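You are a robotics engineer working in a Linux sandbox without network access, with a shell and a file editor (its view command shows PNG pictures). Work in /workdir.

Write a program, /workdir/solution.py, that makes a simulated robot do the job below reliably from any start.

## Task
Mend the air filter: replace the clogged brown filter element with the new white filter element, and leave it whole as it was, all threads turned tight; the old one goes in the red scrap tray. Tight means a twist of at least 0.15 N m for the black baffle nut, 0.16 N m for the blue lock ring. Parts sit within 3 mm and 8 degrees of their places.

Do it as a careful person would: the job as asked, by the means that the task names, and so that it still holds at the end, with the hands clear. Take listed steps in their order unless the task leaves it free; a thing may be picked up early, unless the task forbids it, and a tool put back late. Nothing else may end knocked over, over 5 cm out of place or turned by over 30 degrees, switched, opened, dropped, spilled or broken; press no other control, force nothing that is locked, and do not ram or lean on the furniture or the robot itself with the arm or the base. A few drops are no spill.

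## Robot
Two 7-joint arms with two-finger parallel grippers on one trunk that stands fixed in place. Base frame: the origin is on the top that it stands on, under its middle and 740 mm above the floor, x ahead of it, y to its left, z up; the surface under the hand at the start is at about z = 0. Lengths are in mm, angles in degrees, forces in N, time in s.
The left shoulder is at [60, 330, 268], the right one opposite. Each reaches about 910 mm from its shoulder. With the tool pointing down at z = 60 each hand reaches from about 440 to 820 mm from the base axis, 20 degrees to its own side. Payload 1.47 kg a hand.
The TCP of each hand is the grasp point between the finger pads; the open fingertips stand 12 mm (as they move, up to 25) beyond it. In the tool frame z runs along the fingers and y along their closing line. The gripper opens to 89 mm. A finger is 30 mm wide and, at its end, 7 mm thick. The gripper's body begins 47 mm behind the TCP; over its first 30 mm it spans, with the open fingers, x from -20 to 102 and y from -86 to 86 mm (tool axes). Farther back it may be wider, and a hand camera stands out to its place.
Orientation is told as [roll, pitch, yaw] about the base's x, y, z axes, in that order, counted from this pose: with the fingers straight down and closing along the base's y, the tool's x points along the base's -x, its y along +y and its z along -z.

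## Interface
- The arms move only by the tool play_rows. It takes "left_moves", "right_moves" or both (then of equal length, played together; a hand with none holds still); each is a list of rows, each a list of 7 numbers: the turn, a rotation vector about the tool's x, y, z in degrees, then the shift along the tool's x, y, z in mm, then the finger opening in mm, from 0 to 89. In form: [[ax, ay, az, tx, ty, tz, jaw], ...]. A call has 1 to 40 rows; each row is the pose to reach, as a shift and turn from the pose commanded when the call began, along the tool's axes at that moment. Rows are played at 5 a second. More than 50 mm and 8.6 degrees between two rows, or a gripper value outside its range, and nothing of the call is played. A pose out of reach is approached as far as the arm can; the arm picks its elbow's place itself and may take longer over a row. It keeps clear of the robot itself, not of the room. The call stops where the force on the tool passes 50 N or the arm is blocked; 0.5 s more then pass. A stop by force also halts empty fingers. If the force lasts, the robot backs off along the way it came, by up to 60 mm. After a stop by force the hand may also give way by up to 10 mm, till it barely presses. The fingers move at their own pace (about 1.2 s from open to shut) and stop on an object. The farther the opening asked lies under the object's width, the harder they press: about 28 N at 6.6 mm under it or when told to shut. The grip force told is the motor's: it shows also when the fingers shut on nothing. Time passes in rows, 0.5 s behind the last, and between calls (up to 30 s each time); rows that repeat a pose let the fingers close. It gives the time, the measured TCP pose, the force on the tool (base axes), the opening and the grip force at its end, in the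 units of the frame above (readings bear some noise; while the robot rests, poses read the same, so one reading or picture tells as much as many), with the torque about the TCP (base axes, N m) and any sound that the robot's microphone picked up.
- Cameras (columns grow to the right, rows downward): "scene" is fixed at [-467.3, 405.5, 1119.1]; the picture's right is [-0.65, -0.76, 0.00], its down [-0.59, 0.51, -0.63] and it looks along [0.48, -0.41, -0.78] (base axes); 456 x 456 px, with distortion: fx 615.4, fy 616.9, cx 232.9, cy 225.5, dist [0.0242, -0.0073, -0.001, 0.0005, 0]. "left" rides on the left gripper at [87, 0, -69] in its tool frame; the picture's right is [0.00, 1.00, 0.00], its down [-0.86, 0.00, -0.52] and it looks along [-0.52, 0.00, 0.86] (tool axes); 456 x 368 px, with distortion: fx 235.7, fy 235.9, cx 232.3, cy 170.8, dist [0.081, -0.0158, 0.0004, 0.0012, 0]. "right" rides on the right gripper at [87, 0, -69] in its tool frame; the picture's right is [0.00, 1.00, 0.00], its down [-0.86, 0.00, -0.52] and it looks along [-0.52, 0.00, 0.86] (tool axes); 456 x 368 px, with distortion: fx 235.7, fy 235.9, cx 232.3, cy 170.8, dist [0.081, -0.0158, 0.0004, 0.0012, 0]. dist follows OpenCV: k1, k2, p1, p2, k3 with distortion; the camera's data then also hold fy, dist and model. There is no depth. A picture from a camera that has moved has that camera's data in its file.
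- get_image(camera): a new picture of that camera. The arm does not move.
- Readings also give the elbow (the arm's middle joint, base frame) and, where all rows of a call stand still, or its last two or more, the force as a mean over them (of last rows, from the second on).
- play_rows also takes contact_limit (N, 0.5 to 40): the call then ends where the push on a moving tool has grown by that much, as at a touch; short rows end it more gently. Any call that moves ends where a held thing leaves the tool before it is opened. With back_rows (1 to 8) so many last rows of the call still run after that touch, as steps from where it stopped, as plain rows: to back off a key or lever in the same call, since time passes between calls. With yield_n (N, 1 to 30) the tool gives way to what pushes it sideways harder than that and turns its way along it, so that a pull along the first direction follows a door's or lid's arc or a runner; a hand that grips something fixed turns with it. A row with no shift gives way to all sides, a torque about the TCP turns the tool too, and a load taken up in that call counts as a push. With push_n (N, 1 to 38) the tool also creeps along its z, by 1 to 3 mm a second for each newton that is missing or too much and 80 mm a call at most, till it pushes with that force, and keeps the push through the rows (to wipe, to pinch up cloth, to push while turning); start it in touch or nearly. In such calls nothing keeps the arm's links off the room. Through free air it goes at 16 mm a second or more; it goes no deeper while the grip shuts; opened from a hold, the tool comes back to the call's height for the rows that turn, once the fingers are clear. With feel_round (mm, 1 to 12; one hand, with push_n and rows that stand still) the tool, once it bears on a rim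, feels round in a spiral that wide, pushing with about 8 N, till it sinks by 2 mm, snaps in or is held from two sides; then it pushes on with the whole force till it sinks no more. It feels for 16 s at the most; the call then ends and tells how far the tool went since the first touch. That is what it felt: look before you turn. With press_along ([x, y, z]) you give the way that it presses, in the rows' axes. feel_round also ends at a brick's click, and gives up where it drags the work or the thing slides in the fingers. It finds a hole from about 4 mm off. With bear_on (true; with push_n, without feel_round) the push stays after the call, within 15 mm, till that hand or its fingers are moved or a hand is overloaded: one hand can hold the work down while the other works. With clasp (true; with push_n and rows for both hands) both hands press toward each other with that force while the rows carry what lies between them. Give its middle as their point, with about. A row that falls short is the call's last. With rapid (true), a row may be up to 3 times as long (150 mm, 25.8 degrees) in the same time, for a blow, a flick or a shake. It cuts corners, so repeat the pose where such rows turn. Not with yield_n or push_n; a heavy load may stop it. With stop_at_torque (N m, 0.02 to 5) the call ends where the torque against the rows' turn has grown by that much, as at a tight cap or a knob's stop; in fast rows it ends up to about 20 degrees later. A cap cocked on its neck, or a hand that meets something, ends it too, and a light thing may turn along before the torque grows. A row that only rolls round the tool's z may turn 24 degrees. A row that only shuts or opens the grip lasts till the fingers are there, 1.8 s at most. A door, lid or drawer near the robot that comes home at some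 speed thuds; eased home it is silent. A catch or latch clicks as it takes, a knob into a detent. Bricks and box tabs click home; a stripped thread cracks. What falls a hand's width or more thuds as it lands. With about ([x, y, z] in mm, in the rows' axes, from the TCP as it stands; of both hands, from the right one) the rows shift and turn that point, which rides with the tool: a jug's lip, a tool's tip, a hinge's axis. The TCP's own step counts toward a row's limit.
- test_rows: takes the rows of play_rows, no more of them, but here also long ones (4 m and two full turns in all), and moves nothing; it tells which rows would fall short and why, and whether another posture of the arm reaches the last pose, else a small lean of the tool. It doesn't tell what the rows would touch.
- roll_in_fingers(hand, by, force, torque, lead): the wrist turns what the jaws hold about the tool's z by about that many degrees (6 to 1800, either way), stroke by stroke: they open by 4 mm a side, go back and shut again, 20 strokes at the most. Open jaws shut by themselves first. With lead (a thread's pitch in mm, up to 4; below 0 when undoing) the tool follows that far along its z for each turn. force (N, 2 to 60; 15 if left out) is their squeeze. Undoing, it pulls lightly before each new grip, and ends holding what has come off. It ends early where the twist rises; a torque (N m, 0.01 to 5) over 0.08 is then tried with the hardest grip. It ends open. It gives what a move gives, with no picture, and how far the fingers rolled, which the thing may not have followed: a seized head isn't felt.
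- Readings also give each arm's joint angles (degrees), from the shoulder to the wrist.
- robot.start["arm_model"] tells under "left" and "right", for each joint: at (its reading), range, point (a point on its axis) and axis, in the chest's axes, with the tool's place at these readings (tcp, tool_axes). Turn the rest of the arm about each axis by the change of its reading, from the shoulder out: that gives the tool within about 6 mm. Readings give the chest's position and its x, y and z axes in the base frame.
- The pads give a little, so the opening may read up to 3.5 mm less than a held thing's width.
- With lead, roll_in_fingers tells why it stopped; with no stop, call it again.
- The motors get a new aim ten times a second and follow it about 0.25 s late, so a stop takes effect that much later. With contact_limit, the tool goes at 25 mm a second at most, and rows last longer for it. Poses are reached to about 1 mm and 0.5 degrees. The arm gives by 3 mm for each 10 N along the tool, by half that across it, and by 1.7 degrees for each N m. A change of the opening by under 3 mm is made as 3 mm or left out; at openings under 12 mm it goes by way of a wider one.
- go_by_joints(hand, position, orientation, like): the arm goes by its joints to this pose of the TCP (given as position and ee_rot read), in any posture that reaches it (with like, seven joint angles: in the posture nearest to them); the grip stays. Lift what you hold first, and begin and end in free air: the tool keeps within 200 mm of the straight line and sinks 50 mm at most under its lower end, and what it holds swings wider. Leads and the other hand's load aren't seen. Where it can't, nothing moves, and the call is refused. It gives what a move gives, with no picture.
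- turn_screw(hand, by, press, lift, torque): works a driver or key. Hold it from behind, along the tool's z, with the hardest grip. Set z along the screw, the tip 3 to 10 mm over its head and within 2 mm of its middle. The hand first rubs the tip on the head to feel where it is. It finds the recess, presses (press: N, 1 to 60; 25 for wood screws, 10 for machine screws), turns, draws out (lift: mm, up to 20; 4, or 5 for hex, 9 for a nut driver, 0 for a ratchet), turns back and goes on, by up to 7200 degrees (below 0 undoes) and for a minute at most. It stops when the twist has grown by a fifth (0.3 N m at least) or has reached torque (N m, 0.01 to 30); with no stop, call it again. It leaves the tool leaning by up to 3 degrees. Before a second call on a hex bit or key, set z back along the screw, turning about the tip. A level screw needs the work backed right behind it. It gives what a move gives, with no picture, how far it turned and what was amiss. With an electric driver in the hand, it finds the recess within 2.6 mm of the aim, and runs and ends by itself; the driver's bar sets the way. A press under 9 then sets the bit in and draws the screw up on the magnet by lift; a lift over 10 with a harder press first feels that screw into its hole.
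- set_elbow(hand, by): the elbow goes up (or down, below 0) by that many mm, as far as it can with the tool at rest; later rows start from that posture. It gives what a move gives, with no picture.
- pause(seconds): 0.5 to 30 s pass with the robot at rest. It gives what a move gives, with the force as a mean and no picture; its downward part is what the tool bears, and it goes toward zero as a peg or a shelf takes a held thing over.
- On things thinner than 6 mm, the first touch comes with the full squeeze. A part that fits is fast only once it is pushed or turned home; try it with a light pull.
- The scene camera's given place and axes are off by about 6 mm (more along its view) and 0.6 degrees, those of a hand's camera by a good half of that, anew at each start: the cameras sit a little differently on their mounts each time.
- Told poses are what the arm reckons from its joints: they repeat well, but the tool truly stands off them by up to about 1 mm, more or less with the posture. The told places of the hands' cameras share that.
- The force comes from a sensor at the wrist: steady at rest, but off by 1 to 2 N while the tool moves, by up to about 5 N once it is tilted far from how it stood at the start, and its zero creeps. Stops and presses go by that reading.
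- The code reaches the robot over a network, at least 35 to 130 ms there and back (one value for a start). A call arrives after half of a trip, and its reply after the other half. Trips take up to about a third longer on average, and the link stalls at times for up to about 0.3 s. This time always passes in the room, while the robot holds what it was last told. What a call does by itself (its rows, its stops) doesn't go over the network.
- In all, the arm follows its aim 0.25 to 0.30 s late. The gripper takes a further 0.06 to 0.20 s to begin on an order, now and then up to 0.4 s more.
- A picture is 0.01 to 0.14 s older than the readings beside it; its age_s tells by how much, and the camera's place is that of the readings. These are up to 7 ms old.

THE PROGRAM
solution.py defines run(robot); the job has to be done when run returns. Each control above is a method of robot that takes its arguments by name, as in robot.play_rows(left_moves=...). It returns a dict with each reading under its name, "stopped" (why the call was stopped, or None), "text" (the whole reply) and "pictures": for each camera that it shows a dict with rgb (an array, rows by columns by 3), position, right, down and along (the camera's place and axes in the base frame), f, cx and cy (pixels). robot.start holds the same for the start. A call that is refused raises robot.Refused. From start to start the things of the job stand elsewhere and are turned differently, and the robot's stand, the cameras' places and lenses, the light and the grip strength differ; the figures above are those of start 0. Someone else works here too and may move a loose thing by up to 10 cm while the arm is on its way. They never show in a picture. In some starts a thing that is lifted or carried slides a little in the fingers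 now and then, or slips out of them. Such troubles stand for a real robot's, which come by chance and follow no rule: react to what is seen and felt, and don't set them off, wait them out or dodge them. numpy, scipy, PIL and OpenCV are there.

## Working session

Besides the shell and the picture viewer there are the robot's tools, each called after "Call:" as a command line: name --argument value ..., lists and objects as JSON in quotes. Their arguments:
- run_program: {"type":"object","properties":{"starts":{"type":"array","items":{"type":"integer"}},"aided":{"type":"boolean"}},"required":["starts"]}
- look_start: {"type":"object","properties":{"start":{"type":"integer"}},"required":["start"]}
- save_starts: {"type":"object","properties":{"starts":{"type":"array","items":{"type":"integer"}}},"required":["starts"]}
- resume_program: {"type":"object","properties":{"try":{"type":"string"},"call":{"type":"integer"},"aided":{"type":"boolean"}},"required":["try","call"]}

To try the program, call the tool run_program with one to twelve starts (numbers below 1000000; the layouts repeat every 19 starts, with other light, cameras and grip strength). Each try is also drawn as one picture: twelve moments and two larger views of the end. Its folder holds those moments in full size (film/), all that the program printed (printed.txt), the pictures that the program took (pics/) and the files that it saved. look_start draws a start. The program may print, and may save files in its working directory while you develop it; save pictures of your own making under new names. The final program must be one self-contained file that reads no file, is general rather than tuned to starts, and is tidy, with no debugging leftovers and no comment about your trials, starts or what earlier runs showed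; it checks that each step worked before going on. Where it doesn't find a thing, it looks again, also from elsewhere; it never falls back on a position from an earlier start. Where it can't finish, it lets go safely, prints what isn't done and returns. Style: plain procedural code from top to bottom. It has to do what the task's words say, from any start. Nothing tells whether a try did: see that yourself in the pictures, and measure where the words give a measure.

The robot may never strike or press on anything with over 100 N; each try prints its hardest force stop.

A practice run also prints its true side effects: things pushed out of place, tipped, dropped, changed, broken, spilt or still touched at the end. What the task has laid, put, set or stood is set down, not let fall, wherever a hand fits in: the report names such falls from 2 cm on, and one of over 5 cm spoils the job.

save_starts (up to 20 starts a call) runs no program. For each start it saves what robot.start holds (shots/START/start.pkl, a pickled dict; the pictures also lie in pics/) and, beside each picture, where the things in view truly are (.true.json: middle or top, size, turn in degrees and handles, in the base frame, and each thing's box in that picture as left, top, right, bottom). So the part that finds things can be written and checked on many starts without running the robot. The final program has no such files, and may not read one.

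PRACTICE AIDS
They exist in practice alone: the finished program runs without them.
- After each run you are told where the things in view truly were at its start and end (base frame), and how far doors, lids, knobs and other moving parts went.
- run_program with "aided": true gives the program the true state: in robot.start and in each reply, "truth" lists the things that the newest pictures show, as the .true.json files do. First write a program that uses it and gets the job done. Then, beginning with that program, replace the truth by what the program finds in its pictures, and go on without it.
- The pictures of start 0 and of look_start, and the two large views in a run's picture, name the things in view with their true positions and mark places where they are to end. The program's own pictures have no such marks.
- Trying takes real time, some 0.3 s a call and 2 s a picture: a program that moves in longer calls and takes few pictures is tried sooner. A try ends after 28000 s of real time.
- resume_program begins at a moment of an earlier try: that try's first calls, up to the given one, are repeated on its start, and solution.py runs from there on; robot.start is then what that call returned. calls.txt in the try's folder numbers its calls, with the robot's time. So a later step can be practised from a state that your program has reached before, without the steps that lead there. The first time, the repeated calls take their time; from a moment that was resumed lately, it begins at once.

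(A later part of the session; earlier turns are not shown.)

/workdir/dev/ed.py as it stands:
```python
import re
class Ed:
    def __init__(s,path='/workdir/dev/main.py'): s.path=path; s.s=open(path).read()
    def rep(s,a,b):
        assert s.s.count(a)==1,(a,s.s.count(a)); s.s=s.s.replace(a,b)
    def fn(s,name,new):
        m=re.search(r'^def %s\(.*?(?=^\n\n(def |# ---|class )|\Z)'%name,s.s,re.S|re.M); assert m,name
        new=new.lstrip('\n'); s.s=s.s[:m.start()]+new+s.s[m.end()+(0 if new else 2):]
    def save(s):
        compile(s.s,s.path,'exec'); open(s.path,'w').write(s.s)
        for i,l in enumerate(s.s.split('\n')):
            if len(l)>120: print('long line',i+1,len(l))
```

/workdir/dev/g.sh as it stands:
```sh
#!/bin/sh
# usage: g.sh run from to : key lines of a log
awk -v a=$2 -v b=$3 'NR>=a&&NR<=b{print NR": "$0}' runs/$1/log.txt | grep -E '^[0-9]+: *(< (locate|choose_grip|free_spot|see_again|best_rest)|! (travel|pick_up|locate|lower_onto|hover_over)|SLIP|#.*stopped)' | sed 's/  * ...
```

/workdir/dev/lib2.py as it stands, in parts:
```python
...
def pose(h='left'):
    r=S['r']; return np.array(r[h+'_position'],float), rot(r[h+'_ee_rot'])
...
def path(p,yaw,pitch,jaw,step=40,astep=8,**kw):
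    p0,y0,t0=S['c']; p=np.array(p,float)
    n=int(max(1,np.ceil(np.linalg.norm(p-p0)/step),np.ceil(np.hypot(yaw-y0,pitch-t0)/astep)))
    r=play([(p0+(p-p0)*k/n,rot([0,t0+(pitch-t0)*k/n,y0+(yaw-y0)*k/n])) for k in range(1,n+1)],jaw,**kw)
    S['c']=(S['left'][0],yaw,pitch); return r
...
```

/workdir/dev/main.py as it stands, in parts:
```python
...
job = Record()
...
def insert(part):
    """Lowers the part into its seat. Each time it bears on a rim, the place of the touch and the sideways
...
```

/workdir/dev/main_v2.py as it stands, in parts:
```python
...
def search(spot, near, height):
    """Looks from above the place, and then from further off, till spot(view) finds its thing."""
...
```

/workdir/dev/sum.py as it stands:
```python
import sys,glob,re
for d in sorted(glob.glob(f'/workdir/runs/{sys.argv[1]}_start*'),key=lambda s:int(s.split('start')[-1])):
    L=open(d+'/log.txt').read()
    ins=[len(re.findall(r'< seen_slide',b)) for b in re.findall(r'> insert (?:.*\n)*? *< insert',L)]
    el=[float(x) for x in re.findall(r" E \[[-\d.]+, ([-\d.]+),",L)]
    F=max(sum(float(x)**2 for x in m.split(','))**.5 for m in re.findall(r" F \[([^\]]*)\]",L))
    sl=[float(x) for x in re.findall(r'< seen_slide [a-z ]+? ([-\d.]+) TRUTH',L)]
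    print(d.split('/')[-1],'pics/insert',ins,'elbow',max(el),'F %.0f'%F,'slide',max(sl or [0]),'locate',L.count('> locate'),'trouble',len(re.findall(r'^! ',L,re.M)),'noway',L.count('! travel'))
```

```bash
cd /workdir; python3 dev/sum.py 054; grep -n "> wrench baffle" -B9 -A12 runs/054_start94/log.txt | sed 's/  */ /g'| cut -c1-230; grep -l -i "crack\|strip" runs/*/log.txt; grep -i -h -o "sound[^/]*\|heard[^/]*\|thud[^/]*\|click[^/]*" runs/054*/log.txt | sort | uniq -c; grep -n "> run_down lock" -A60 runs/054_start103/log.txt | grep -v go_b | grep "stopped\|wrench" | sed 's/  */ /g'| cut -c1-190
```

```text
054_start44 pics/insert [3, 3, 3, 3] elbow 516.1 F 6 slide 0.67 locate 0 trouble 0 noway 0
054_start45 pics/insert [5, 4, 3, 3] elbow 345.0 F 7 slide 0.62 locate 0 trouble 0 noway 0
054_start46 pics/insert [3, 3, 3, 3] elbow 340.0 F 6 slide 0.4 locate 0 trouble 0 noway 0
054_start92 pics/insert [3, 4, 3, 3] elbow 348.8 F 5 slide 0.5 locate 2 trouble 1 noway 1
054_start93 pics/insert [5, 3, 3, 3] elbow 336.0 F 7 slide 0.62 locate 0 trouble 0 noway 0
054_start94 pics/insert [4, 3, 3, 3] elbow 340.7 F 7 slide 0.35 locate 1 trouble 0 noway 0
054_start95 pics/insert [3, 3, 3, 3] elbow 364.8 F 5 slide 0.69 locate 0 trouble 0 noway 0
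054_start96 pics/insert [5, 3, 3, 3] elbow 342.2 F 8 slide 5.28 locate 0 trouble 0 noway 0
054_start97 pics/insert [3, 3, 3, 3] elbow 396.0 F 6 slide 0.55 locate 0 trouble 0 noway 0
054_start98 pics/insert [3, 3, 3, 3] elbow 340.1 F 6 slide 0.84 locate 0 trouble 0 noway 0
054_start99 pics/insert [3, 3, 3, 3] elbow 362.7 F 5 slide 0.6 locate 0 trouble 0 noway 0
054_start103 pics/insert [3, 3, 4, 3] elbow 340.1 F 6 slide 0.55 locate 0 trouble 0 noway 0
615- #426 play 13 t 790.8 [190.9, -170.0, 115.4] [0.0, 0.2, -97.9] F [-1.3, 0.4, 0.0] T [-0.05, -0.19, 0.0] w 40.9 0.1 E [109.0, 203.0, 532.8] 
616- #427 play 1 t 792.1 [190.3, -170.2, 115.8] [-0.1, 0.2, -98.0] F [-2.3, -0.2, 0.6] T [0.0, -0.17, -0.02] w 29.3 28.2 E [109.0, 203.0, 532.8] 
617- #428 play 31 t 798.8 [190.8, -169.9, 115.6] [-0.1, -0.2, -161.0] F [-0.5, -1.1, 0.8] T [-0.14, -0.18, -0.21] w 29.3 28.0 E [121.2, 207.1, 532.2] stopped in row 22 (left hand): the torque grew by the amount asked; the commande
618- #429 play 1 t 800.1 [190.8, -170.0, 115.5] [-0.1, -0.2, -160.5] F [-0.7, -0.2, 0.6] T [0.04, -0.12, 0.0] w 40.5 0.2 E [121.2, 207.1, 532.2] 
619- #430 play 9 t 802.5 [190.7, -170.0, 115.7] [0.0, 0.0, -97.6] F [-0.8, 0.1, 0.5] T [-0.02, -0.13, 0.0] w 40.5 0.0 E [109.0, 204.0, 532.9] 
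620- #431 play 1 t 803.8 [190.2, -169.5, 115.5] [0.0, 0.1, -97.6] F [-3.3, 0.3, 0.9] T [0.04, -0.25, 0.09] w 29.6 27.8 E [109.0, 204.0, 532.9] 
621- #432 play 31 t 805.0 [190.2, -169.6, 115.4] [-0.1, 0.0, -101.8] F [-1.3, -0.5, 0.6] T [0.05, -0.1, 0.1] w 29.6 27.9 E [110.1, 204.0, 533.1] stopped in row 3 (left hand): the torque grew by the amount asked; the commanded pose
622- #433 play 1 t 806.3 [190.2, -169.6, 115.4] [-0.1, 0.0, -101.8] F [-0.4, -0.6, 0.7] T [0.1, -0.06, 0.0] w 40.9 0.1 E [110.1, 204.0, 533.1] 
623- #434 play 1 t 807.1 [191.3, -169.8, 115.6] [-0.1, 0.0, -97.9] F [-0.9, 0.1, 0.1] T [-0.01, -0.14, 0.0] w 40.9 0.1 E [109.1, 204.0, 532.8] 
624: > wrench baffle nut
625- #435 play 1 t 808.5 [190.2, -170.0, 115.7] [-0.2, 0.0, -98.0] F [-3.3, 0.3, 0.5] T [0.0, -0.18, -0.1] w 29.3 28.1 E [109.1, 204.0, 532.8] 
626- #436 play 3 t 809.6 [190.1, -170.2, 115.7] [0.1, 0.2, -99.5] F [-3.6, 1.7, 0.9] T [-0.07, -0.18, 0.21] w 29.3 27.2 E [109.1, 204.0, 532.8] 
627- #437 play 3 t 810.8 [190.1, -170.2, 115.7] [0.0, 0.2, -101.3] F [-3.3, 0.2, 0.4] T [-0.09, -0.21, 0.41] w 29.3 28.2 E [109.1, 204.0, 532.8] 
628- #438 play 1 t 812.0 [191.1, -170.1, 115.6] [0.0, 0.2, -101.8] F [-1.0, 0.1, 0.0] T [-0.01, -0.15, 0.0] w 40.5 0.1 E [110.1, 202.9, 533.0] 
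629- #439 play 1 t 812.8 [191.3, -170.0, 115.5] [0.0, 0.2, -98.0] F [-0.7, -0.1, 0.8] T [0.02, -0.11, 0.0] w 40.5 0.0 E [109.0, 203.1, 533.0] 
630- < wrench 0.41 
631- #440 play 3 t 814.0 [191.0, -170.7, 153.7] [0.0, 0.2, -98.1] F [-0.9, -0.4, 0.2] T [0.04, -0.16, 0.0] w 40.5 0.1 E [103.0, 217.1, 539.8] 
632-< screw_on baffle nut None TRUTH ring [[335.0, -130.0, 8.0], 0, [0.0, 16.0]] nut [[190.0, -170.0, 101.0], 0, [94.0, 108.0]]
633-> insert filter bowl
634- > take filter bowl
635- > pick_up filter bowl
636- > hover_over filter bowl
      1 heard: thud
797- #564 play 11 t 1003.6 [147.4, -220.7, 83.9] [-0.2, 29.9, -5.0] F [-2.4, 1.8, 0.6] T [-0.34, -0.12, 0.17] w 57.9 24.7 E [208.9, 157.1, 459.0] stopped in row 11 (left hand): the torque gr
801- #568 play 11 t 1012.4 [147.6, -220.8, 83.6] [0.2, 30.0, -4.7] F [-1.7, 1.1, 0.8] T [-0.31, -0.13, 0.17] w 57.3 25.4 E [211.0, 157.2, 457.9] stopped in row 11 (left hand): the torque gre
805- #572 play 11 t 1021.5 [147.4, -221.0, 83.5] [0.2, 30.0, -7.2] F [-1.3, 1.6, 1.0] T [-0.37, -0.09, 0.19] w 57.6 26.5 E [216.1, 154.9, 452.0] stopped in row 11 (left hand): the torque gre
809- #576 play 11 t 1030.0 [147.3, -220.9, 83.4] [0.0, 29.9, -5.8] F [-1.2, 1.4, 1.0] T [-0.38, -0.09, 0.18] w 57.6 25.6 E [218.9, 159.1, 453.2] stopped in row 11 (left hand): the torque gre
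813- #580 play 11 t 1038.9 [147.6, -220.0, 82.1] [0.3, 29.8, 1.3] F [-1.2, 1.4, 0.4] T [-0.27, -0.14, 0.15] w 57.3 26.5 E [219.0, 167.9, 461.1] stopped in row 10 (left hand): the torque grew
817- #584 play 11 t 1048.0 [147.7, -221.1, 81.6] [0.4, 29.9, -7.5] F [-1.1, 2.2, 0.4] T [-0.32, -0.12, 0.17] w 57.3 25.6 E [224.0, 156.0, 446.0] stopped in row 11 (left hand): the torque gre
821- #588 play 11 t 1056.7 [147.4, -220.4, 82.1] [0.0, 30.1, -1.6] F [-1.7, 0.9, 1.4] T [-0.3, -0.15, 0.15] w 57.9 25.5 E [226.0, 166.9, 454.0] stopped in row 11 (left hand): the torque grew
825- #592 play 27 t 1068.9 [147.3, -219.6, 81.4] [-0.2, 30.2, 2.7] F [-2.3, 1.9, 0.9] T [-0.32, -0.13, 0.16] w 57.6 25.7 E [226.0, 174.0, 459.0] stopped in row 24 (left hand): the torque gre
829- #596 play 27 t 1082.3 [147.0, -221.0, 80.6] [-0.3, 30.1, -7.6] F [-1.1, 2.7, 0.5] T [-0.29, -0.08, 0.14] w 57.6 25.5 E [231.0, 161.0, 443.2] stopped in row 27 (left hand): the torque gr
833- #600 play 27 t 1091.8 [146.3, -216.3, 80.4] [0.0, 30.1, 31.8] F [-1.7, 0.2, 0.2] T [-0.11, -0.2, 0.1] w 57.6 25.4 E [209.1, 203.9, 492.9] stopped in row 14 (left hand): the torque grew 
836- > wrench lock ring
```

```bash
cd /workdir; dev/g.sh 054_start92 1 900 220 | head -40
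```

```text
112: < choose_grip bowl guard {pose=[ 189.8 -219.95 112. 225. 0. ] width=44.50 pitch=0.00} 
133: < free_spot bowl guard ([185. -70. 0.], 225.00) 
143: #95 play 25 t 163.2 [185.2, -70.2, 50.7] [0.0, -0.1, -135.2] F [0.0, 0.3, 0.3] T [-0.07, 0.0, 0.0] w 44.9 28.2 E [100.1, 240.2, 549.0] stopped in row 21 (left hand): the force on the tool changed by as much as was a
150: < see_again bowl guard True TRUTH [[185.0, -70.0, 29.0], 0, [0.0, 58.0]] mid [184.87 -69.88 28.8 ] tilt 0
156: < choose_grip filter bowl {pose=[ 189.8 -219.95 115. 225. 0. ] width=38.20 pitch=0.00} 
171: < free_spot filter bowl ([215. 20. 0.], 225.00) 
182: #114 play 31 t 195.4 [215.4, 20.4, 63.2] [-0.1, 0.0, -135.2] F [-0.5, 0.6, 0.7] T [-0.08, -0.07, -0.01] w 38.1 28.0 E [46.1, 291.0, 562.9] stopped in row 27 (left hand): the force on the tool changed by as much as w
189: < see_again filter bowl True TRUTH [[215.0, 20.0, 43.0], 0, [0.0, 86.0]] mid [214.46 19.85 42.5 ] tilt 0
305: < choose_grip baffle nut {pose=[ 189.8 -219.95 121.7 225. 0. ] width=29.60 pitch=0.00} 
318: < free_spot baffle nut ([ 305. -130. 0.], 225.00) 
327: #236 play 17 t 447.7 [305.3, -130.3, 28.2] [-0.1, -0.1, -135.0] F [-0.4, -0.3, 0.7] T [0.04, -0.07, 0.01] w 29.7 28.1 E [153.9, 176.0, 505.0] stopped in row 13 (left hand): the force on the tool changed by as much a
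334: < see_again baffle nut True TRUTH [[305.0, -130.0, 7.0], 0, [0.0, 15.0]] mid [ 304.9 -130.39 7.55] tilt 0
339: < choose_grip clogged element {pose=[ 189.8 -219.95 96. 225. 0. ] width=24.60 pitch=0.00} 
371: #260 play 21 t 483.1 [498.0, 79.9, 48.0] [0.1, 0.0, -135.0] F [-0.5, -0.5, 0.7] T [0.07, -0.09, 0.01] w 24.4 27.9 E [201.9, 257.9, 520.0] stopped in row 17 (left hand): the force on the tool changed by as much as wa
383: < see_again clogged element True TRUTH [[498.0, 80.0, 22.0], 0, [4.0, 40.0]] mid [497.33 79.99 22.2 ] tilt 0
390: < choose_grip new element {pose=[329.46 -61.83 44. 225. 0. ] width=24.60 pitch=0 cost=0.00} 
401: < see_again new element True TRUTH [[331.0, -57.0, 18.0], 0, [0.0, 36.0]] mid [331.28 -56.6 18. ] tilt 0
406: < see_again new element True TRUTH [[331.0, -57.0, 18.0], 0, [0.0, 36.0]] mid [331.15 -56.81 18. ] tilt 0
423: #285 play 22 t 522.3 [189.9, -220.4, 95.7] [-0.1, 0.1, -134.9] F [-0.5, -0.3, 0.6] T [0.05, -0.07, 0.0] w 24.9 27.8 E [111.1, 158.0, 505.9] stopped in row 18 (left hand): the force on the tool changed by as much as 
440: < choose_grip baffle nut {pose=[ 304.9 -130.39 27.8 225. 0. ] width=29.60 pitch=0 cost=0.00} 
449: < see_again baffle nut False TRUTH [[369.0, -103.0, 7.0], 0, [0.0, 15.0]]
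457: < best_rest baffle nut {foot=[ 369.02 -103.21 0. ] axis=[0. 0. 1.] merit=48.11 score=0.88} TRUTH [[369.0, -103.0, 7.0], 0, [0.0, 15.0]]
472: < best_rest baffle nut {foot=[ 369.04 -103.27 0. ] axis=[0. 0. 1.] merit=72.98 score=0.79} TRUTH [[369.0, -103.0, 7.0], 0, [0.0, 15.0]]
473: < locate baffle nut None TRUTH [[369.0, -103.0, 7.0], 0, [0.0, 15.0]] mid [ 369.04 -103.27 7.25] tilt 0
475: < choose_grip baffle nut {pose=[ 369.04 -103.27 27.5 240. 0. ] width=29.60 pitch=0 cost=0.30} 
488: < see_again baffle nut True TRUTH [[369.0, -103.0, 7.0], 0, [0.0, 15.0]] mid [ 369.28 -103.61 7.25] tilt 0
493: < see_again baffle nut True TRUTH [[369.0, -103.0, 7.0], 0, [0.0, 15.0]] mid [ 369. -103.56 7.25] tilt 0
504: ! travel the baffle nut slipped out of the fingers
520: < best_rest baffle nut {foot=[ 280.22 -162.73 0. ] axis=[0. 0. 1.] merit=40.05 score=0.87} TRUTH [[280.0, -162.0, 7.0], 0, [0.0, 15.0]]
531: < best_rest baffle nut {foot=[ 280.1 -162.54 0. ] axis=[0. 0. 1.] merit=71.52 score=0.78} TRUTH [[280.0, -162.0, 7.0], 0, [0.0, 15.0]]
532: < locate baffle nut None TRUTH [[280.0, -162.0, 7.0], 0, [0.0, 15.0]] mid [ 280.1 -162.54 7.25] tilt 0
534: < choose_grip baffle nut {pose=[ 280.1 -162.54 27.5 225. 0. ] width=29.60 pitch=0 cost=0.00} 
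543: < see_again baffle nut True TRUTH [[280.0, -162.0, 7.0], 0, [0.0, 15.0]] mid [ 280.01 -162.57 7.25] tilt 0
548: < see_again baffle nut True TRUTH [[280.0, -162.0, 7.0], 0, [0.0, 15.0]] mid [ 280.05 -162.8 7.25] tilt 0
563: #353 play 22 t 607.1 [189.6, -220.4, 121.5] [0.0, 0.1, -134.9] F [-0.5, -0.5, 0.1] T [0.02, -0.11, -0.01] w 29.9 27.9 E [109.9, 167.8, 511.9] stopped in row 17 (left hand): the force on the tool changed by as much a
673: #455 play 31 t 831.2 [190.1, -220.2, 115.3] [0.1, 0.2, -165.9] F [0.0, 0.9, 0.7] T [0.12, -0.1, -0.22] w 29.7 27.9 E [125.0, 168.9, 510.1] stopped in row 24 (left hand): the torque grew by the amount asked; the comm
677: #459 play 31 t 837.3 [190.0, -220.3, 115.6] [0.0, -0.1, -99.2] F [0.4, -0.5, -0.5] T [0.01, 0.01, -0.09] w 29.7 28.0 E [107.0, 164.9, 511.2] stopped in row 2 (left hand): the torque grew by the amount asked; the com
695: < choose_grip filter bowl {pose=[214.46 19.85 62.5 225. 0. ] width=38.20 pitch=0 cost=0.02} 
705: < see_again filter bowl True TRUTH [[215.0, 20.0, 43.0], 0, [0.0, 86.0]] mid [214.58 19.8 42.5 ] tilt 0
710: < see_again filter bowl True TRUTH [[215.0, 20.0, 43.0], 0, [0.0, 86.0]] mid [214.54 19.87 42.5 ] tilt 0
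```

```bash
cd /workdir; head -14 runs/054_start44/log.txt | sed 's/  */ /g'| cut -c1-200; python3 - <<'E'
import re,glob,numpy as np
pat=re.compile(r'#(\d+) (\w+) (\d+) t ([\d.]+) (\[.*?\]) (\[.*?\]) F (\[.*?\]) T (\[.*?\]) w ([\d.]+) ([\d.]+)')
for name,tot in (('baffle nut',2232),('lock ring',720)):
    out=[]
    for d in sorted(glob.glob('runs/0[45]*_start*/log.txt')):
        L=open(d).read().split('\n')
        j=next((k for k,l in enumerate(L) if '> run_down '+name in l),None)
        if j is None: continue
        u=tot; prev=None
        for l in L[j:j+200]:
            m=pat.search(l)
            if not m: continue
            yaw=eval(m[6])[2]
            if float(m[10])>8 and int(m[3])>1: u+=(yaw-prev+180)%360-180
            prev=yaw
            if 'stopped' in l: out.append(round(u)); break
    print(name,sorted(out))
E
grep -o "E \[[-0-9., ]*\]" runs/054_start97/log.txt | awk -F'[][,]' '{if($3>360)print NR,$0}' | head
```

```text
#1 play 0 t 4.2 [389.2, 249.6, 349.2] [0.1, -0.1, -0.3] F [0.0, 0.2, 0.0] T [-0.03, -0.01, 0.0] w 88.8 0.1 E [73.0, 516.1, 500.2] 
#2 go_b 0 t 10.0 [389.2, 249.6, 349.2] [0.1, -0.1, -0.3] F [0.1, 0.1, 0.2] T [-0.01, 0.02, 0.0] w 88.8 0.1 E [73.0, 516.1, 500.2] 
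> survey
 > travel [ 300. -130. 380. 0. 30.]
 #3 go_b 0 t 12.4 [383.8, 226.0, 350.9] [0.1, 1.9, -0.3] F [0.0, 0.1, 0.0] T [-0.02, 0.0, 0.0] w 88.8 0.1 E [-18.0, 333.1, 555.2] 
 #4 go_b 0 t 13.3 [377.9, 201.9, 353.2] [0.2, 3.9, -0.2] F [-0.1, -0.2, 0.0] T [0.03, -0.01, -0.01] w 88.8 0.0 E [-8.9, 332.0, 558.0] 
 #5 go_b 0 t 14.3 [366.8, 154.7, 356.7] [-0.1, 7.4, -0.3] F [-0.1, -0.1, 0.3] T [0.01, -0.02, -0.01] w 88.8 0.0 E [17.0, 337.1, 562.1] 
 #6 go_b 0 t 15.9 [345.2, 59.9, 364.9] [-0.1, 14.9, -0.2] F [0.1, -0.1, 0.3] T [-0.01, 0.0, 0.0] w 88.8 0.0 E [81.9, 325.9, 565.0] 
 #7 go_b 0 t 17.1 [322.3, -35.0, 372.3] [0.3, 22.3, -0.1] F [-0.2, 0.3, 0.0] T [-0.05, -0.03, 0.0] w 88.8 0.1 E [123.9, 260.9, 550.8] 
 #8 go_b 0 t 18.4 [300.3, -130.0, 379.4] [0.1, 30.1, 0.2] F [0.1, -0.4, 0.3] T [0.05, -0.02, -0.03] w 88.8 0.1 E [179.8, 195.0, 504.1] 
 #9 picture 1
 > spot_standing view1 bowl guard 61 90
 < spot_standing bowl guard {foot=[183.49 -72.19 61. ] axis=[0. 0. 1.] merit=64.76 score=0.67} TRUTH [[190.0, -70.0, 90.0], 0, [61.0, 119.0]]
 > spot_standing view1 new element 0 32
baffle nut [-5, 26, 44, 45, 45, 45, 45, 46, 46, 46, 46, 47, 47, 47, 47, 48, 48, 48, 48, 48, 48, 49, 49, 49, 49, 49, 50, 50, 50, 50, 51, 51, 51, 51, 52, 52, 53, 53, 53, 53, 53, 54, 54, 54, 55, 55, 55, 55, 55, 55, 57, 57, 58, 58, 58, 58, 58, 59, 59, 60, 60, 60, 60, 60, 61, 61, 61, 61, 61, 62, 62, 63, 63, 63]
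lock ring [-12, -11, -10, -9, -7, -6, -4, -4, -4, -4, -3, -3, -3, -3, -3, -3, -3, -3, -3, -3, -3, -2, -2, -2, -2, -2, -1, -1, -1, -1, -1, -1, -1, -1, -1, 0, 0, 0, 0, 0, 0, 1, 1, 1, 1, 1, 1, 2, 2, 2, 4, 4, 4, 4, 5, 5, 5, 6, 6, 6, 6, 6, 6, 6, 7, 7, 8, 10, 10, 11, 645, 646]
1 E [56.1, 396.0, 557.9]
2 E [56.1, 396.0, 557.9]
```

```bash
cd /workdir; python3 - <<'E'
import sys; sys.path.insert(0,'dev')
from ed import Ed
e=Ed()
e.rep("firm = stopped and (thread.undone < 45 or job.pose[3] > high - 30)","firm = stopped and (thread.undone < 120 or job.pose[3] > high - 30)")
e.save()
E
cp dev/main.py solution.py; cp dev/main.py dev/main_v5.py
```

```text
(no output)
```

Call:
run_program --starts '[112,113,114,115,116,117,118,119,120,121,122,123]' --aided false

```text
start 112: the program ran to its end; ended at 1042 s after 546 calls; force stops 0; side effects: none; picture: runs/055_start112/film.png
truly, at the start (base frame, mm): new white filter element middle [230.0, -298.0, 18.0], turned -30.0 degrees; clear filter bowl middle [140.0, -220.0, 95.0], turned -90.0 degrees; grey bowl guard middle [140.0, -220.0, 90.0], turned -90.0 degrees; black baffle nut middle [140.0, -220.0, 95.0], turned -90.0 degrees; blue lock ring middle [140.0, -220.0, 61.0], turned -90.0 degrees; scrap top [279.0, 141.0, 4.0], turned -128.0 degrees; leaflet middle [447.0, -198.0, 133.0], turned -92.0 degrees; red scrap tray middle [279.0, 141.0, 18.0], turned -128.0 degrees
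truly, at the end (base frame, mm): new white filter element middle [139.0, -221.0, 70.0], turned -61.0 degrees; clear filter bowl middle [139.0, -220.0, 95.0], turned -90.0 degrees; grey bowl guard middle [140.0, -220.0, 90.0], turned -89.0 degrees; black baffle nut middle [140.0, -220.0, 95.0], turned 12.0 degrees; blue lock ring middle [140.0, -220.0, 61.0], turned -44.0 degrees; clogged brown filter element middle [279.0, 141.0, 22.0], turned -91.0 degrees; scrap top [279.0, 141.0, 4.0], turned -128.0 degrees; leaflet middle [447.0, -198.0, 133.0], turned -92.0 degrees
The baffle nut is tight at 0.33 N m.
The lock ring is tight at 0.46 N m.
The filter is mended.

start 113: the program ran to its end; ended at 1084 s after 579 calls; force stops 0; side effects: none; picture: runs/055_start113/film.png
truly, at the start (base frame, mm): new white filter element middle [239.0, -55.0, 18.0], turned 147.0 degrees; clear filter bowl middle [190.0, -170.0, 95.0], turned -90.0 degrees; grey bowl guard middle [190.0, -170.0, 90.0], turned -90.0 degrees; black baffle nut middle [190.0, -170.0, 95.0], turned -90.0 degrees; blue lock ring middle [190.0, -170.0, 61.0], turned -90.0 degrees; scrap top [434.0, 83.0, 4.0], turned -71.0 degrees; leaflet middle [497.0, -247.0, 133.0], turned -98.0 degrees; red scrap tray middle [434.0, 83.0, 18.0], turned -71.0 degrees
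truly, at the end (base frame, mm): new white filter element middle [190.0, -170.0, 70.0], turned 162.0 degrees; clear filter bowl middle [190.0, -170.0, 95.0], turned -41.0 degrees; grey bowl guard middle [190.0, -171.0, 90.0], turned -90.0 degrees; black baffle nut middle [190.0, -170.0, 95.0], turned 13.0 degrees; blue lock ring middle [190.0, -170.0, 61.0], turned -44.0 degrees; clogged brown filter element middle [436.0, 83.0, 22.0], turned -90.0 degrees; scrap top [435.0, 83.0, 4.0], turned -71.0 degrees; leaflet middle [497.0, -247.0, 133.0], turned -98.0 degrees; red scrap tray middle [435.0, 83.0, 18.0], turned -71.0 degrees
Trouble: the filter bowl slipped out of the fingers.
The baffle nut is tight at 0.31 N m.
The lock ring is tight at 0.42 N m.
The filter is mended.

start 114: the program ran to its end; ended at 1017 s after 560 calls; force stops 0; side effects: none; picture: runs/055_start114/film.png
truly, at the start (base frame, mm): new white filter element middle [247.0, -98.0, 18.0], turned -4.0 degrees; clear filter bowl middle [140.0, -120.0, 95.0], turned -90.0 degrees; grey bowl guard middle [140.0, -120.0, 90.0], turned -90.0 degrees; black baffle nut middle [140.0, -120.0, 95.0], turned -90.0 degrees; blue lock ring middle [140.0, -120.0, 61.0], turned -90.0 degrees; scrap top [144.0, 73.0, 4.0], turned -132.0 degrees; leaflet middle [420.0, -219.0, 133.0], turned -89.0 degrees; red scrap tray middle [144.0, 73.0, 18.0], turned -132.0 degrees
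truly, at the end (base frame, mm): new white filter element middle [140.0, -121.0, 70.0], turned -4.0 degrees; clear filter bowl middle [140.0, -120.0, 95.0], turned -90.0 degrees; grey bowl guard middle [140.0, -121.0, 90.0], turned -90.0 degrees; black baffle nut middle [140.0, -120.0, 95.0], turned 21.0 degrees; blue lock ring middle [140.0, -120.0, 61.0], turned -44.0 degrees; clogged brown filter element middle [144.0, 73.0, 22.0], turned -90.0 degrees; scrap top [144.0, 73.0, 4.0], turned -132.0 degrees; red scrap tray middle [144.0, 73.0, 18.0], turned -132.0 degrees; leaflet middle [420.0, -219.0, 133.0], turned -89.0 degrees
The baffle nut is tight at 0.29 N m.
The lock ring is tight at 0.42 N m.
The filter is mended.

start 115: the program ran to its end; ended at 1004 s after 536 calls; force stops 0; side effects: none; picture: runs/055_start115/film.png
truly, at the start (base frame, mm): new white filter element middle [121.0, -110.0, 18.0], turned -116.0 degrees; clear filter bowl middle [190.0, -170.0, 95.0], turned -90.0 degrees; grey bowl guard middle [190.0, -170.0, 90.0], turned -90.0 degrees; black baffle nut middle [190.0, -170.0, 95.0], turned -90.0 degrees; blue lock ring middle [190.0, -170.0, 61.0], turned -90.0 degrees; clogged brown filter element middle [190.0, -170.0, 70.0], turned -90.0 degrees; scrap top [305.0, 233.0, 4.0], turned -92.0 degrees; leaflet middle [429.0, -246.0, 133.0], turned -75.0 degrees
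truly, at the end (base frame, mm): new white filter element middle [190.0, -170.0, 70.0], turned -71.0 degrees; clear filter bowl middle [190.0, -170.0, 95.0], turned -90.0 degrees; grey bowl guard middle [190.0, -170.0, 90.0], turned -89.0 degrees; black baffle nut middle [190.0, -170.0, 95.0], turned 20.0 degrees; blue lock ring middle [190.0, -170.0, 61.0], turned -42.0 degrees; clogged brown filter element middle [305.0, 235.0, 22.0], turned -91.0 degrees; leaflet middle [429.0, -246.0, 133.0], turned -75.0 degrees
The baffle nut is tight at 0.30 N m.
The lock ring is tight at 0.63 N m.
The filter is mended.

start 116: the program ran to its end; ended at 1014 s after 539 calls; force stops 0; side effects: none; picture: runs/055_start116/film.png
truly, at the start (base frame, mm): new white filter element middle [274.0, 62.0, 18.0], turned -33.0 degrees; clear filter bowl middle [140.0, -120.0, 95.0], turned -90.0 degrees; grey bowl guard middle [140.0, -120.0, 90.0], turned -90.0 degrees; black baffle nut middle [140.0, -120.0, 95.0], turned -90.0 degrees; blue lock ring middle [140.0, -120.0, 61.0], turned -90.0 degrees; scrap top [386.0, 202.0, 4.0], turned -121.0 degrees; leaflet middle [406.0, -256.0, 133.0], turned -75.0 degrees; red scrap tray middle [386.0, 202.0, 18.0], turned -121.0 degrees; foam crash pad middle [480.0, 400.0, 10.0], turned -89.0 degrees
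truly, at the end (base frame, mm): new white filter element middle [140.0, -120.0, 70.0], turned -33.0 degrees; clear filter bowl middle [140.0, -120.0, 95.0], turned -89.0 degrees; grey bowl guard middle [141.0, -120.0, 90.0], turned -88.0 degrees; black baffle nut middle [140.0, -120.0, 95.0], turned 14.0 degrees; blue lock ring middle [140.0, -120.0, 61.0], turned -42.0 degrees; clogged brown filter element middle [386.0, 203.0, 22.0], turned -90.0 degrees; scrap top [386.0, 202.0, 4.0], turned -121.0 degrees; leaflet middle [406.0, -256.0, 133.0], turned -75.0 degrees
The baffle nut is tight at 0.32 N m.
The lock ring is tight at 0.47 N m.
The filter is mended.

start 117: the program ran to its end; ended at 983 s after 530 calls; force stops 0; side effects: none; picture: runs/055_start117/film.png
truly, at the start (base frame, mm): new white filter element middle [117.0, -51.0, 18.0], turned -118.0 degrees; clear filter bowl middle [190.0, -170.0, 95.0], turned -90.0 degrees; grey bowl guard middle [190.0, -170.0, 90.0], turned -90.0 degrees; black baffle nut middle [190.0, -170.0, 95.0], turned -90.0 degrees; blue lock ring middle [190.0, -170.0, 61.0], turned -90.0 degrees; scrap top [279.0, 116.0, 4.0], turned 158.0 degrees; leaflet middle [474.0, -180.0, 133.0], turned -89.0 degrees; red scrap tray middle [279.0, 116.0, 18.0], turned 158.0 degrees
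truly, at the end (base frame, mm): new white filter element middle [190.0, -170.0, 70.0], turned -58.0 degrees; clear filter bowl middle [190.0, -170.0, 95.0], turned -90.0 degrees; grey bowl guard middle [189.0, -170.0, 90.0], turned -89.0 degrees; black baffle nut middle [190.0, -170.0, 95.0], turned 12.0 degrees; blue lock ring middle [190.0, -170.0, 61.0], turned -43.0 degrees; leaflet middle [474.0, -180.0, 133.0], turned -89.0 degrees; red scrap tray middle [279.0, 116.0, 18.0], turned 158.0 degrees
The baffle nut is tight at 0.33 N m.
The lock ring is tight at 0.66 N m.
The filter is mended.

start 118: the program ran to its end; ended at 1010 s after 545 calls; force stops 0; side effects: none; picture: runs/055_start118/film.png
truly, at the start (base frame, mm): new white filter element middle [228.0, -177.0, 18.0], turned -44.0 degrees; clear filter bowl middle [140.0, -120.0, 95.0], turned -90.0 degrees; grey bowl guard middle [140.0, -120.0, 90.0], turned -90.0 degrees; black baffle nut middle [140.0, -120.0, 95.0], turned -90.0 degrees; blue lock ring middle [140.0, -120.0, 61.0], turned -90.0 degrees; scrap top [419.0, 114.0, 4.0], turned -69.0 degrees; leaflet middle [411.0, -233.0, 133.0], turned -103.0 degrees; red scrap tray middle [419.0, 114.0, 18.0], turned -69.0 degrees
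truly, at the end (base frame, mm): new white filter element middle [140.0, -120.0, 70.0], turned 2.0 degrees; clear filter bowl middle [140.0, -120.0, 95.0], turned -90.0 degrees; grey bowl guard middle [140.0, -120.0, 90.0], turned -89.0 degrees; black baffle nut middle [140.0, -120.0, 95.0], turned 11.0 degrees; blue lock ring middle [140.0, -120.0, 61.0], turned -45.0 degrees; leaflet middle [411.0, -233.0, 133.0], turned -103.0 degrees; red scrap tray middle [419.0, 114.0, 18.0], turned -69.0 degrees
The baffle nut is tight at 0.30 N m.
The lock ring is tight at 0.49 N m.
The filter is mended.

start 119: the program ran to its end; ended at 1007 s after 526 calls; force stops 0; side effects: none; picture: runs/055_start119/film.png
truly, at the start (base frame, mm): new white filter element middle [102.0, -40.0, 18.0], turned -137.0 degrees; clear filter bowl middle [140.0, -170.0, 95.0], turned -90.0 degrees; grey bowl guard middle [140.0, -170.0, 90.0], turned -90.0 degrees; black baffle nut middle [140.0, -170.0, 95.0], turned -90.0 degrees; blue lock ring middle [140.0, -170.0, 61.0], turned -90.0 degrees; scrap top [288.0, -123.0, 4.0], turned 88.0 degrees; leaflet middle [479.0, -188.0, 133.0], turned -95.0 degrees; red scrap tray middle [288.0, -123.0, 18.0], turned 88.0 degrees
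truly, at the end (base frame, mm): new white filter element middle [141.0, -170.0, 70.0], turned -63.0 degrees; clear filter bowl middle [140.0, -171.0, 95.0], turned -90.0 degrees; grey bowl guard middle [140.0, -171.0, 90.0], turned -89.0 degrees; black baffle nut middle [140.0, -170.0, 95.0], turned 15.0 degrees; blue lock ring middle [140.0, -170.0, 61.0], turned -40.0 degrees; red scrap tray middle [288.0, -123.0, 18.0], turned 88.0 degrees; leaflet middle [479.0, -188.0, 133.0], turned -95.0 degrees
The baffle nut is tight at 0.30 N m.
The lock ring is tight at 0.53 N m.
The filter is mended.

start 120: the program ran to its end; ended at 1074 s after 567 calls; force stops 0; side effects: none; picture: runs/055_start120/film.png
truly, at the start (base frame, mm): new white filter element middle [180.0, 49.0, 18.0], turned 54.0 degrees; clear filter bowl middle [190.0, -70.0, 95.0], turned -90.0 degrees; grey bowl guard middle [190.0, -70.0, 90.0], turned -90.0 degrees; black baffle nut middle [190.0, -70.0, 95.0], turned -90.0 degrees; blue lock ring middle [190.0, -70.0, 61.0], turned -90.0 degrees; scrap top [339.0, 263.0, 4.0], turned -94.0 degrees; leaflet middle [453.0, -180.0, 133.0], turned -77.0 degrees; red scrap tray middle [339.0, 263.0, 18.0], turned -94.0 degrees
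truly, at the end (base frame, mm): new white filter element middle [190.0, -71.0, 70.0], turned 54.0 degrees; clear filter bowl middle [190.0, -71.0, 95.0], turned -90.0 degrees; grey bowl guard middle [190.0, -71.0, 90.0], turned -89.0 degrees; black baffle nut middle [190.0, -70.0, 95.0], turned 11.0 degrees; blue lock ring middle [190.0, -70.0, 61.0], turned -44.0 degrees; leaflet middle [453.0, -180.0, 133.0], turned -77.0 degrees; red scrap tray middle [339.0, 263.0, 18.0], turned -94.0 degrees
The baffle nut is tight at 0.28 N m.
The lock ring is tight at 0.40 N m.
The filter is mended.

start 121: the program ran to its end; ended at 1041 s after 556 calls; force stops 0; side effects: none; picture: runs/055_start121/film.png
truly, at the start (base frame, mm): new white filter element middle [174.0, -289.0, 18.0], turned -33.0 degrees; clear filter bowl middle [140.0, -170.0, 95.0], turned -90.0 degrees; grey bowl guard middle [140.0, -170.0, 90.0], turned -90.0 degrees; black baffle nut middle [140.0, -170.0, 95.0], turned -90.0 degrees; blue lock ring middle [140.0, -170.0, 61.0], turned -90.0 degrees; clogged brown filter element middle [140.0, -170.0, 70.0], turned -90.0 degrees; scrap top [212.0, 109.0, 4.0], turned -132.0 degrees; leaflet middle [396.0, -236.0, 133.0], turned -90.0 degrees; red scrap tray middle [212.0, 109.0, 18.0], turned -132.0 degrees
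truly, at the end (base frame, mm): new white filter element middle [140.0, -171.0, 70.0], turned -48.0 degrees; clear filter bowl middle [140.0, -170.0, 95.0], turned -90.0 degrees; grey bowl guard middle [140.0, -171.0, 90.0], turned -89.0 degrees; black baffle nut middle [140.0, -170.0, 95.0], turned 15.0 degrees; blue lock ring middle [140.0, -170.0, 61.0], turned -45.0 degrees; clogged brown filter element middle [213.0, 108.0, 22.0], turned -91.0 degrees; scrap top [212.0, 109.0, 4.0], turned -132.0 degrees; leaflet middle [396.0, -236.0, 133.0], turned -90.0 degrees; red scrap tray middle [212.0, 109.0, 18.0], turned -132.0 degrees
The baffle nut is tight at 0.28 N m.
The lock ring is tight at 0.56 N m.
The filter is mended.

start 122: the program ran to its end; ended at 1109 s after 611 calls; force stops 0; side effects: none; picture: runs/055_start122/film.png
truly, at the start (base frame, mm): clear filter bowl middle [140.0, -220.0, 95.0], turned -90.0 degrees; grey bowl guard middle [140.0, -220.0, 90.0], turned -90.0 degrees; black baffle nut middle [140.0, -220.0, 95.0], turned -90.0 degrees; blue lock ring middle [140.0, -220.0, 61.0], turned -90.0 degrees; clogged brown filter element middle [140.0, -220.0, 70.0], turned -90.0 degrees; leaflet middle [392.0, -267.0, 133.0], turned -79.0 degrees; red scrap tray middle [244.0, 218.0, 18.0], turned -134.0 degrees
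truly, at the end (base frame, mm): new white filter element middle [139.0, -220.0, 70.0], turned -21.0 degrees; clear filter bowl middle [140.0, -220.0, 95.0], turned -90.0 degrees; grey bowl guard middle [140.0, -221.0, 90.0], turned -89.0 degrees; black baffle nut middle [140.0, -220.0, 95.0], turned 18.0 degrees; blue lock ring middle [140.0, -220.0, 61.0], turned -46.0 degrees; clogged brown filter element middle [247.0, 218.0, 22.0], turned -102.0 degrees; leaflet middle [392.0, -267.0, 133.0], turned -79.0 degrees
The baffle nut is tight at 0.29 N m.
The lock ring is tight at 0.57 N m.
The filter is mended.

start 123: the program ran to its end; ended at 998 s after 532 calls; force stops 0; side effects: none; picture: runs/055_start123/film.png
truly, at the start (base frame, mm): clear filter bowl middle [190.0, -220.0, 95.0], turned -90.0 degrees; grey bowl guard middle [190.0, -220.0, 90.0], turned -90.0 degrees; blue lock ring middle [190.0, -220.0, 61.0], turned -90.0 degrees; leaflet middle [450.0, -302.0, 133.0], turned -94.0 degrees
truly, at the end (base frame, mm): new white filter element middle [189.0, -220.0, 70.0], turned -58.0 degrees; clear filter bowl middle [190.0, -221.0, 95.0], turned -89.0 degrees; grey bowl guard middle [190.0, -220.0, 90.0], turned -89.0 degrees; black baffle nut middle [190.0, -220.0, 95.0], turned 13.0 degrees; blue lock ring middle [190.0, -220.0, 61.0], turned -56.0 degrees; leaflet middle [450.0, -302.0, 133.0], turned -94.0 degrees
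The baffle nut is tight at 0.27 N m.
The lock ring is tight at 0.32 N m.
The filter is mended.
```

```bash
cd /workdir; ls runs/055_start117/pics | head -4; python3 - <<'E'
import glob,json,numpy as np,cv2
tiles=[]
for s in range(112,124):
    fs=sorted(glob.glob(f'runs/055_start{s}/pics/*left.png'))
    best=None
    for f in fs[len(fs)//3:]:
        im=cv2.imread(f).astype(int); red=((im[...,2]>1.8*im[...,1])&(im[...,2]>50))
        c=red[60:300,120:340].mean()
        if c>0.05: best=f if best is None or c>0.6*bc else best; bc=c if best==f else bc
    im=cv2.imread(best)[20:320,78:378]; cv2.putText(im,f'{s} '+best.split('/')[-1][:3],(4,18),0,0.6,(0,255,255),2); tiles.append(im)
cv2.imwrite('dev/trays.png',np.vstack([np.hstack(tiles[i:i+4]) for i in (0,4,8)]))
E
```

```text
000_left.json
000_left.png
000_right.json
000_right.png
```

View /workdir/dev/trays.png

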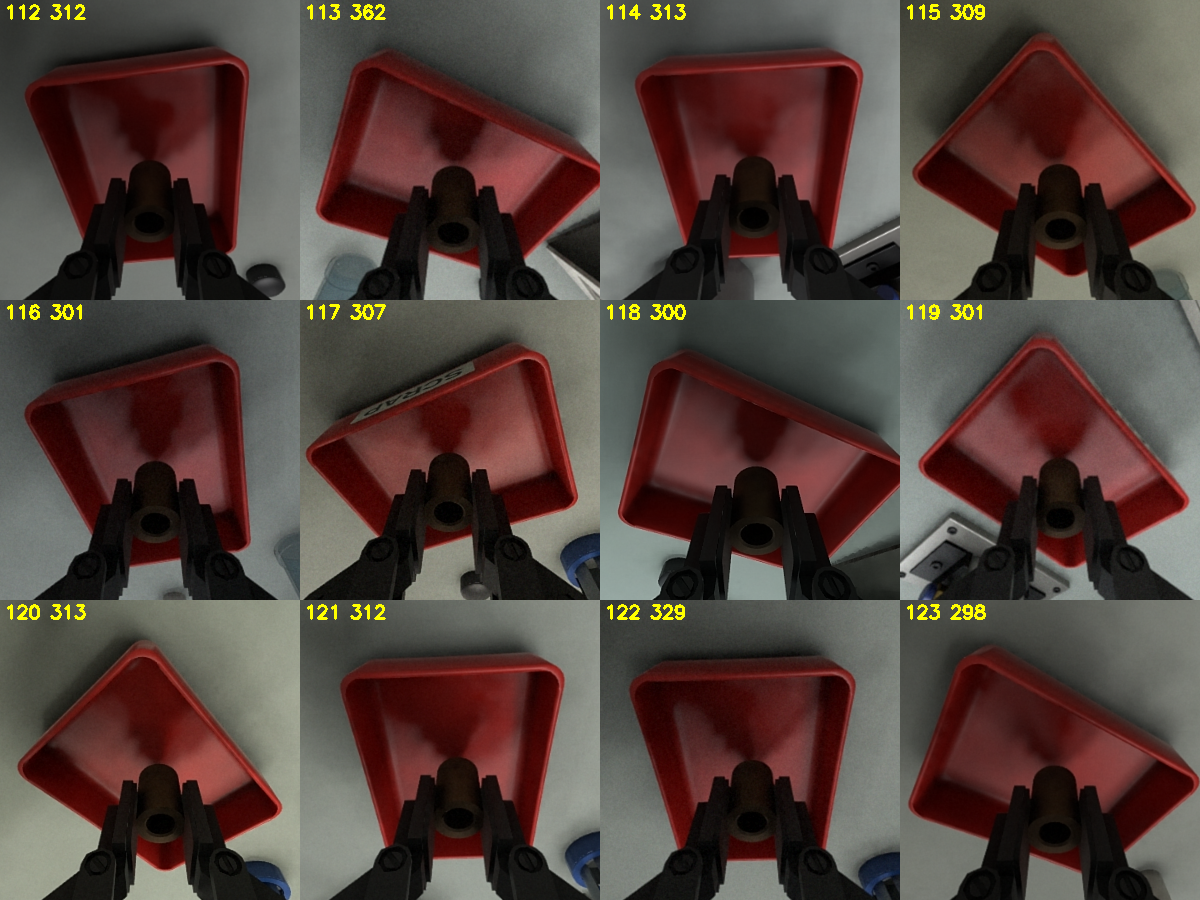

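```bash
cd /workdir; cat > dev/trays.py <<'E'
import glob,sys,numpy as np,cv2
tiles=[]
for d in sorted(glob.glob(f'runs/{sys.argv[1]}_start*')):
    fs=sorted(glob.glob(d+'/pics/*left.png')); fs=fs[len(fs)//3:]
    def red(f):
        im=cv2.imread(f).astype(int); return ((im[...,2]>1.8*im[...,1])&(im[...,2]>50))[60:300,120:340].mean()
    best=fs[int(np.argmax([red(f) for f in fs]))+1]
    im=cv2.imread(best)[70:270,130:330]; cv2.putText(im,d[-3:],(4,18),0,0.6,(0,255,255),2); tiles.append(im)
cv2.imwrite('dev/trays.png',np.vstack([np.hstack(tiles[i:i+6]) for i in (0,6)]))
E
python3 dev/trays.py 055
```

```text
(no output)
```

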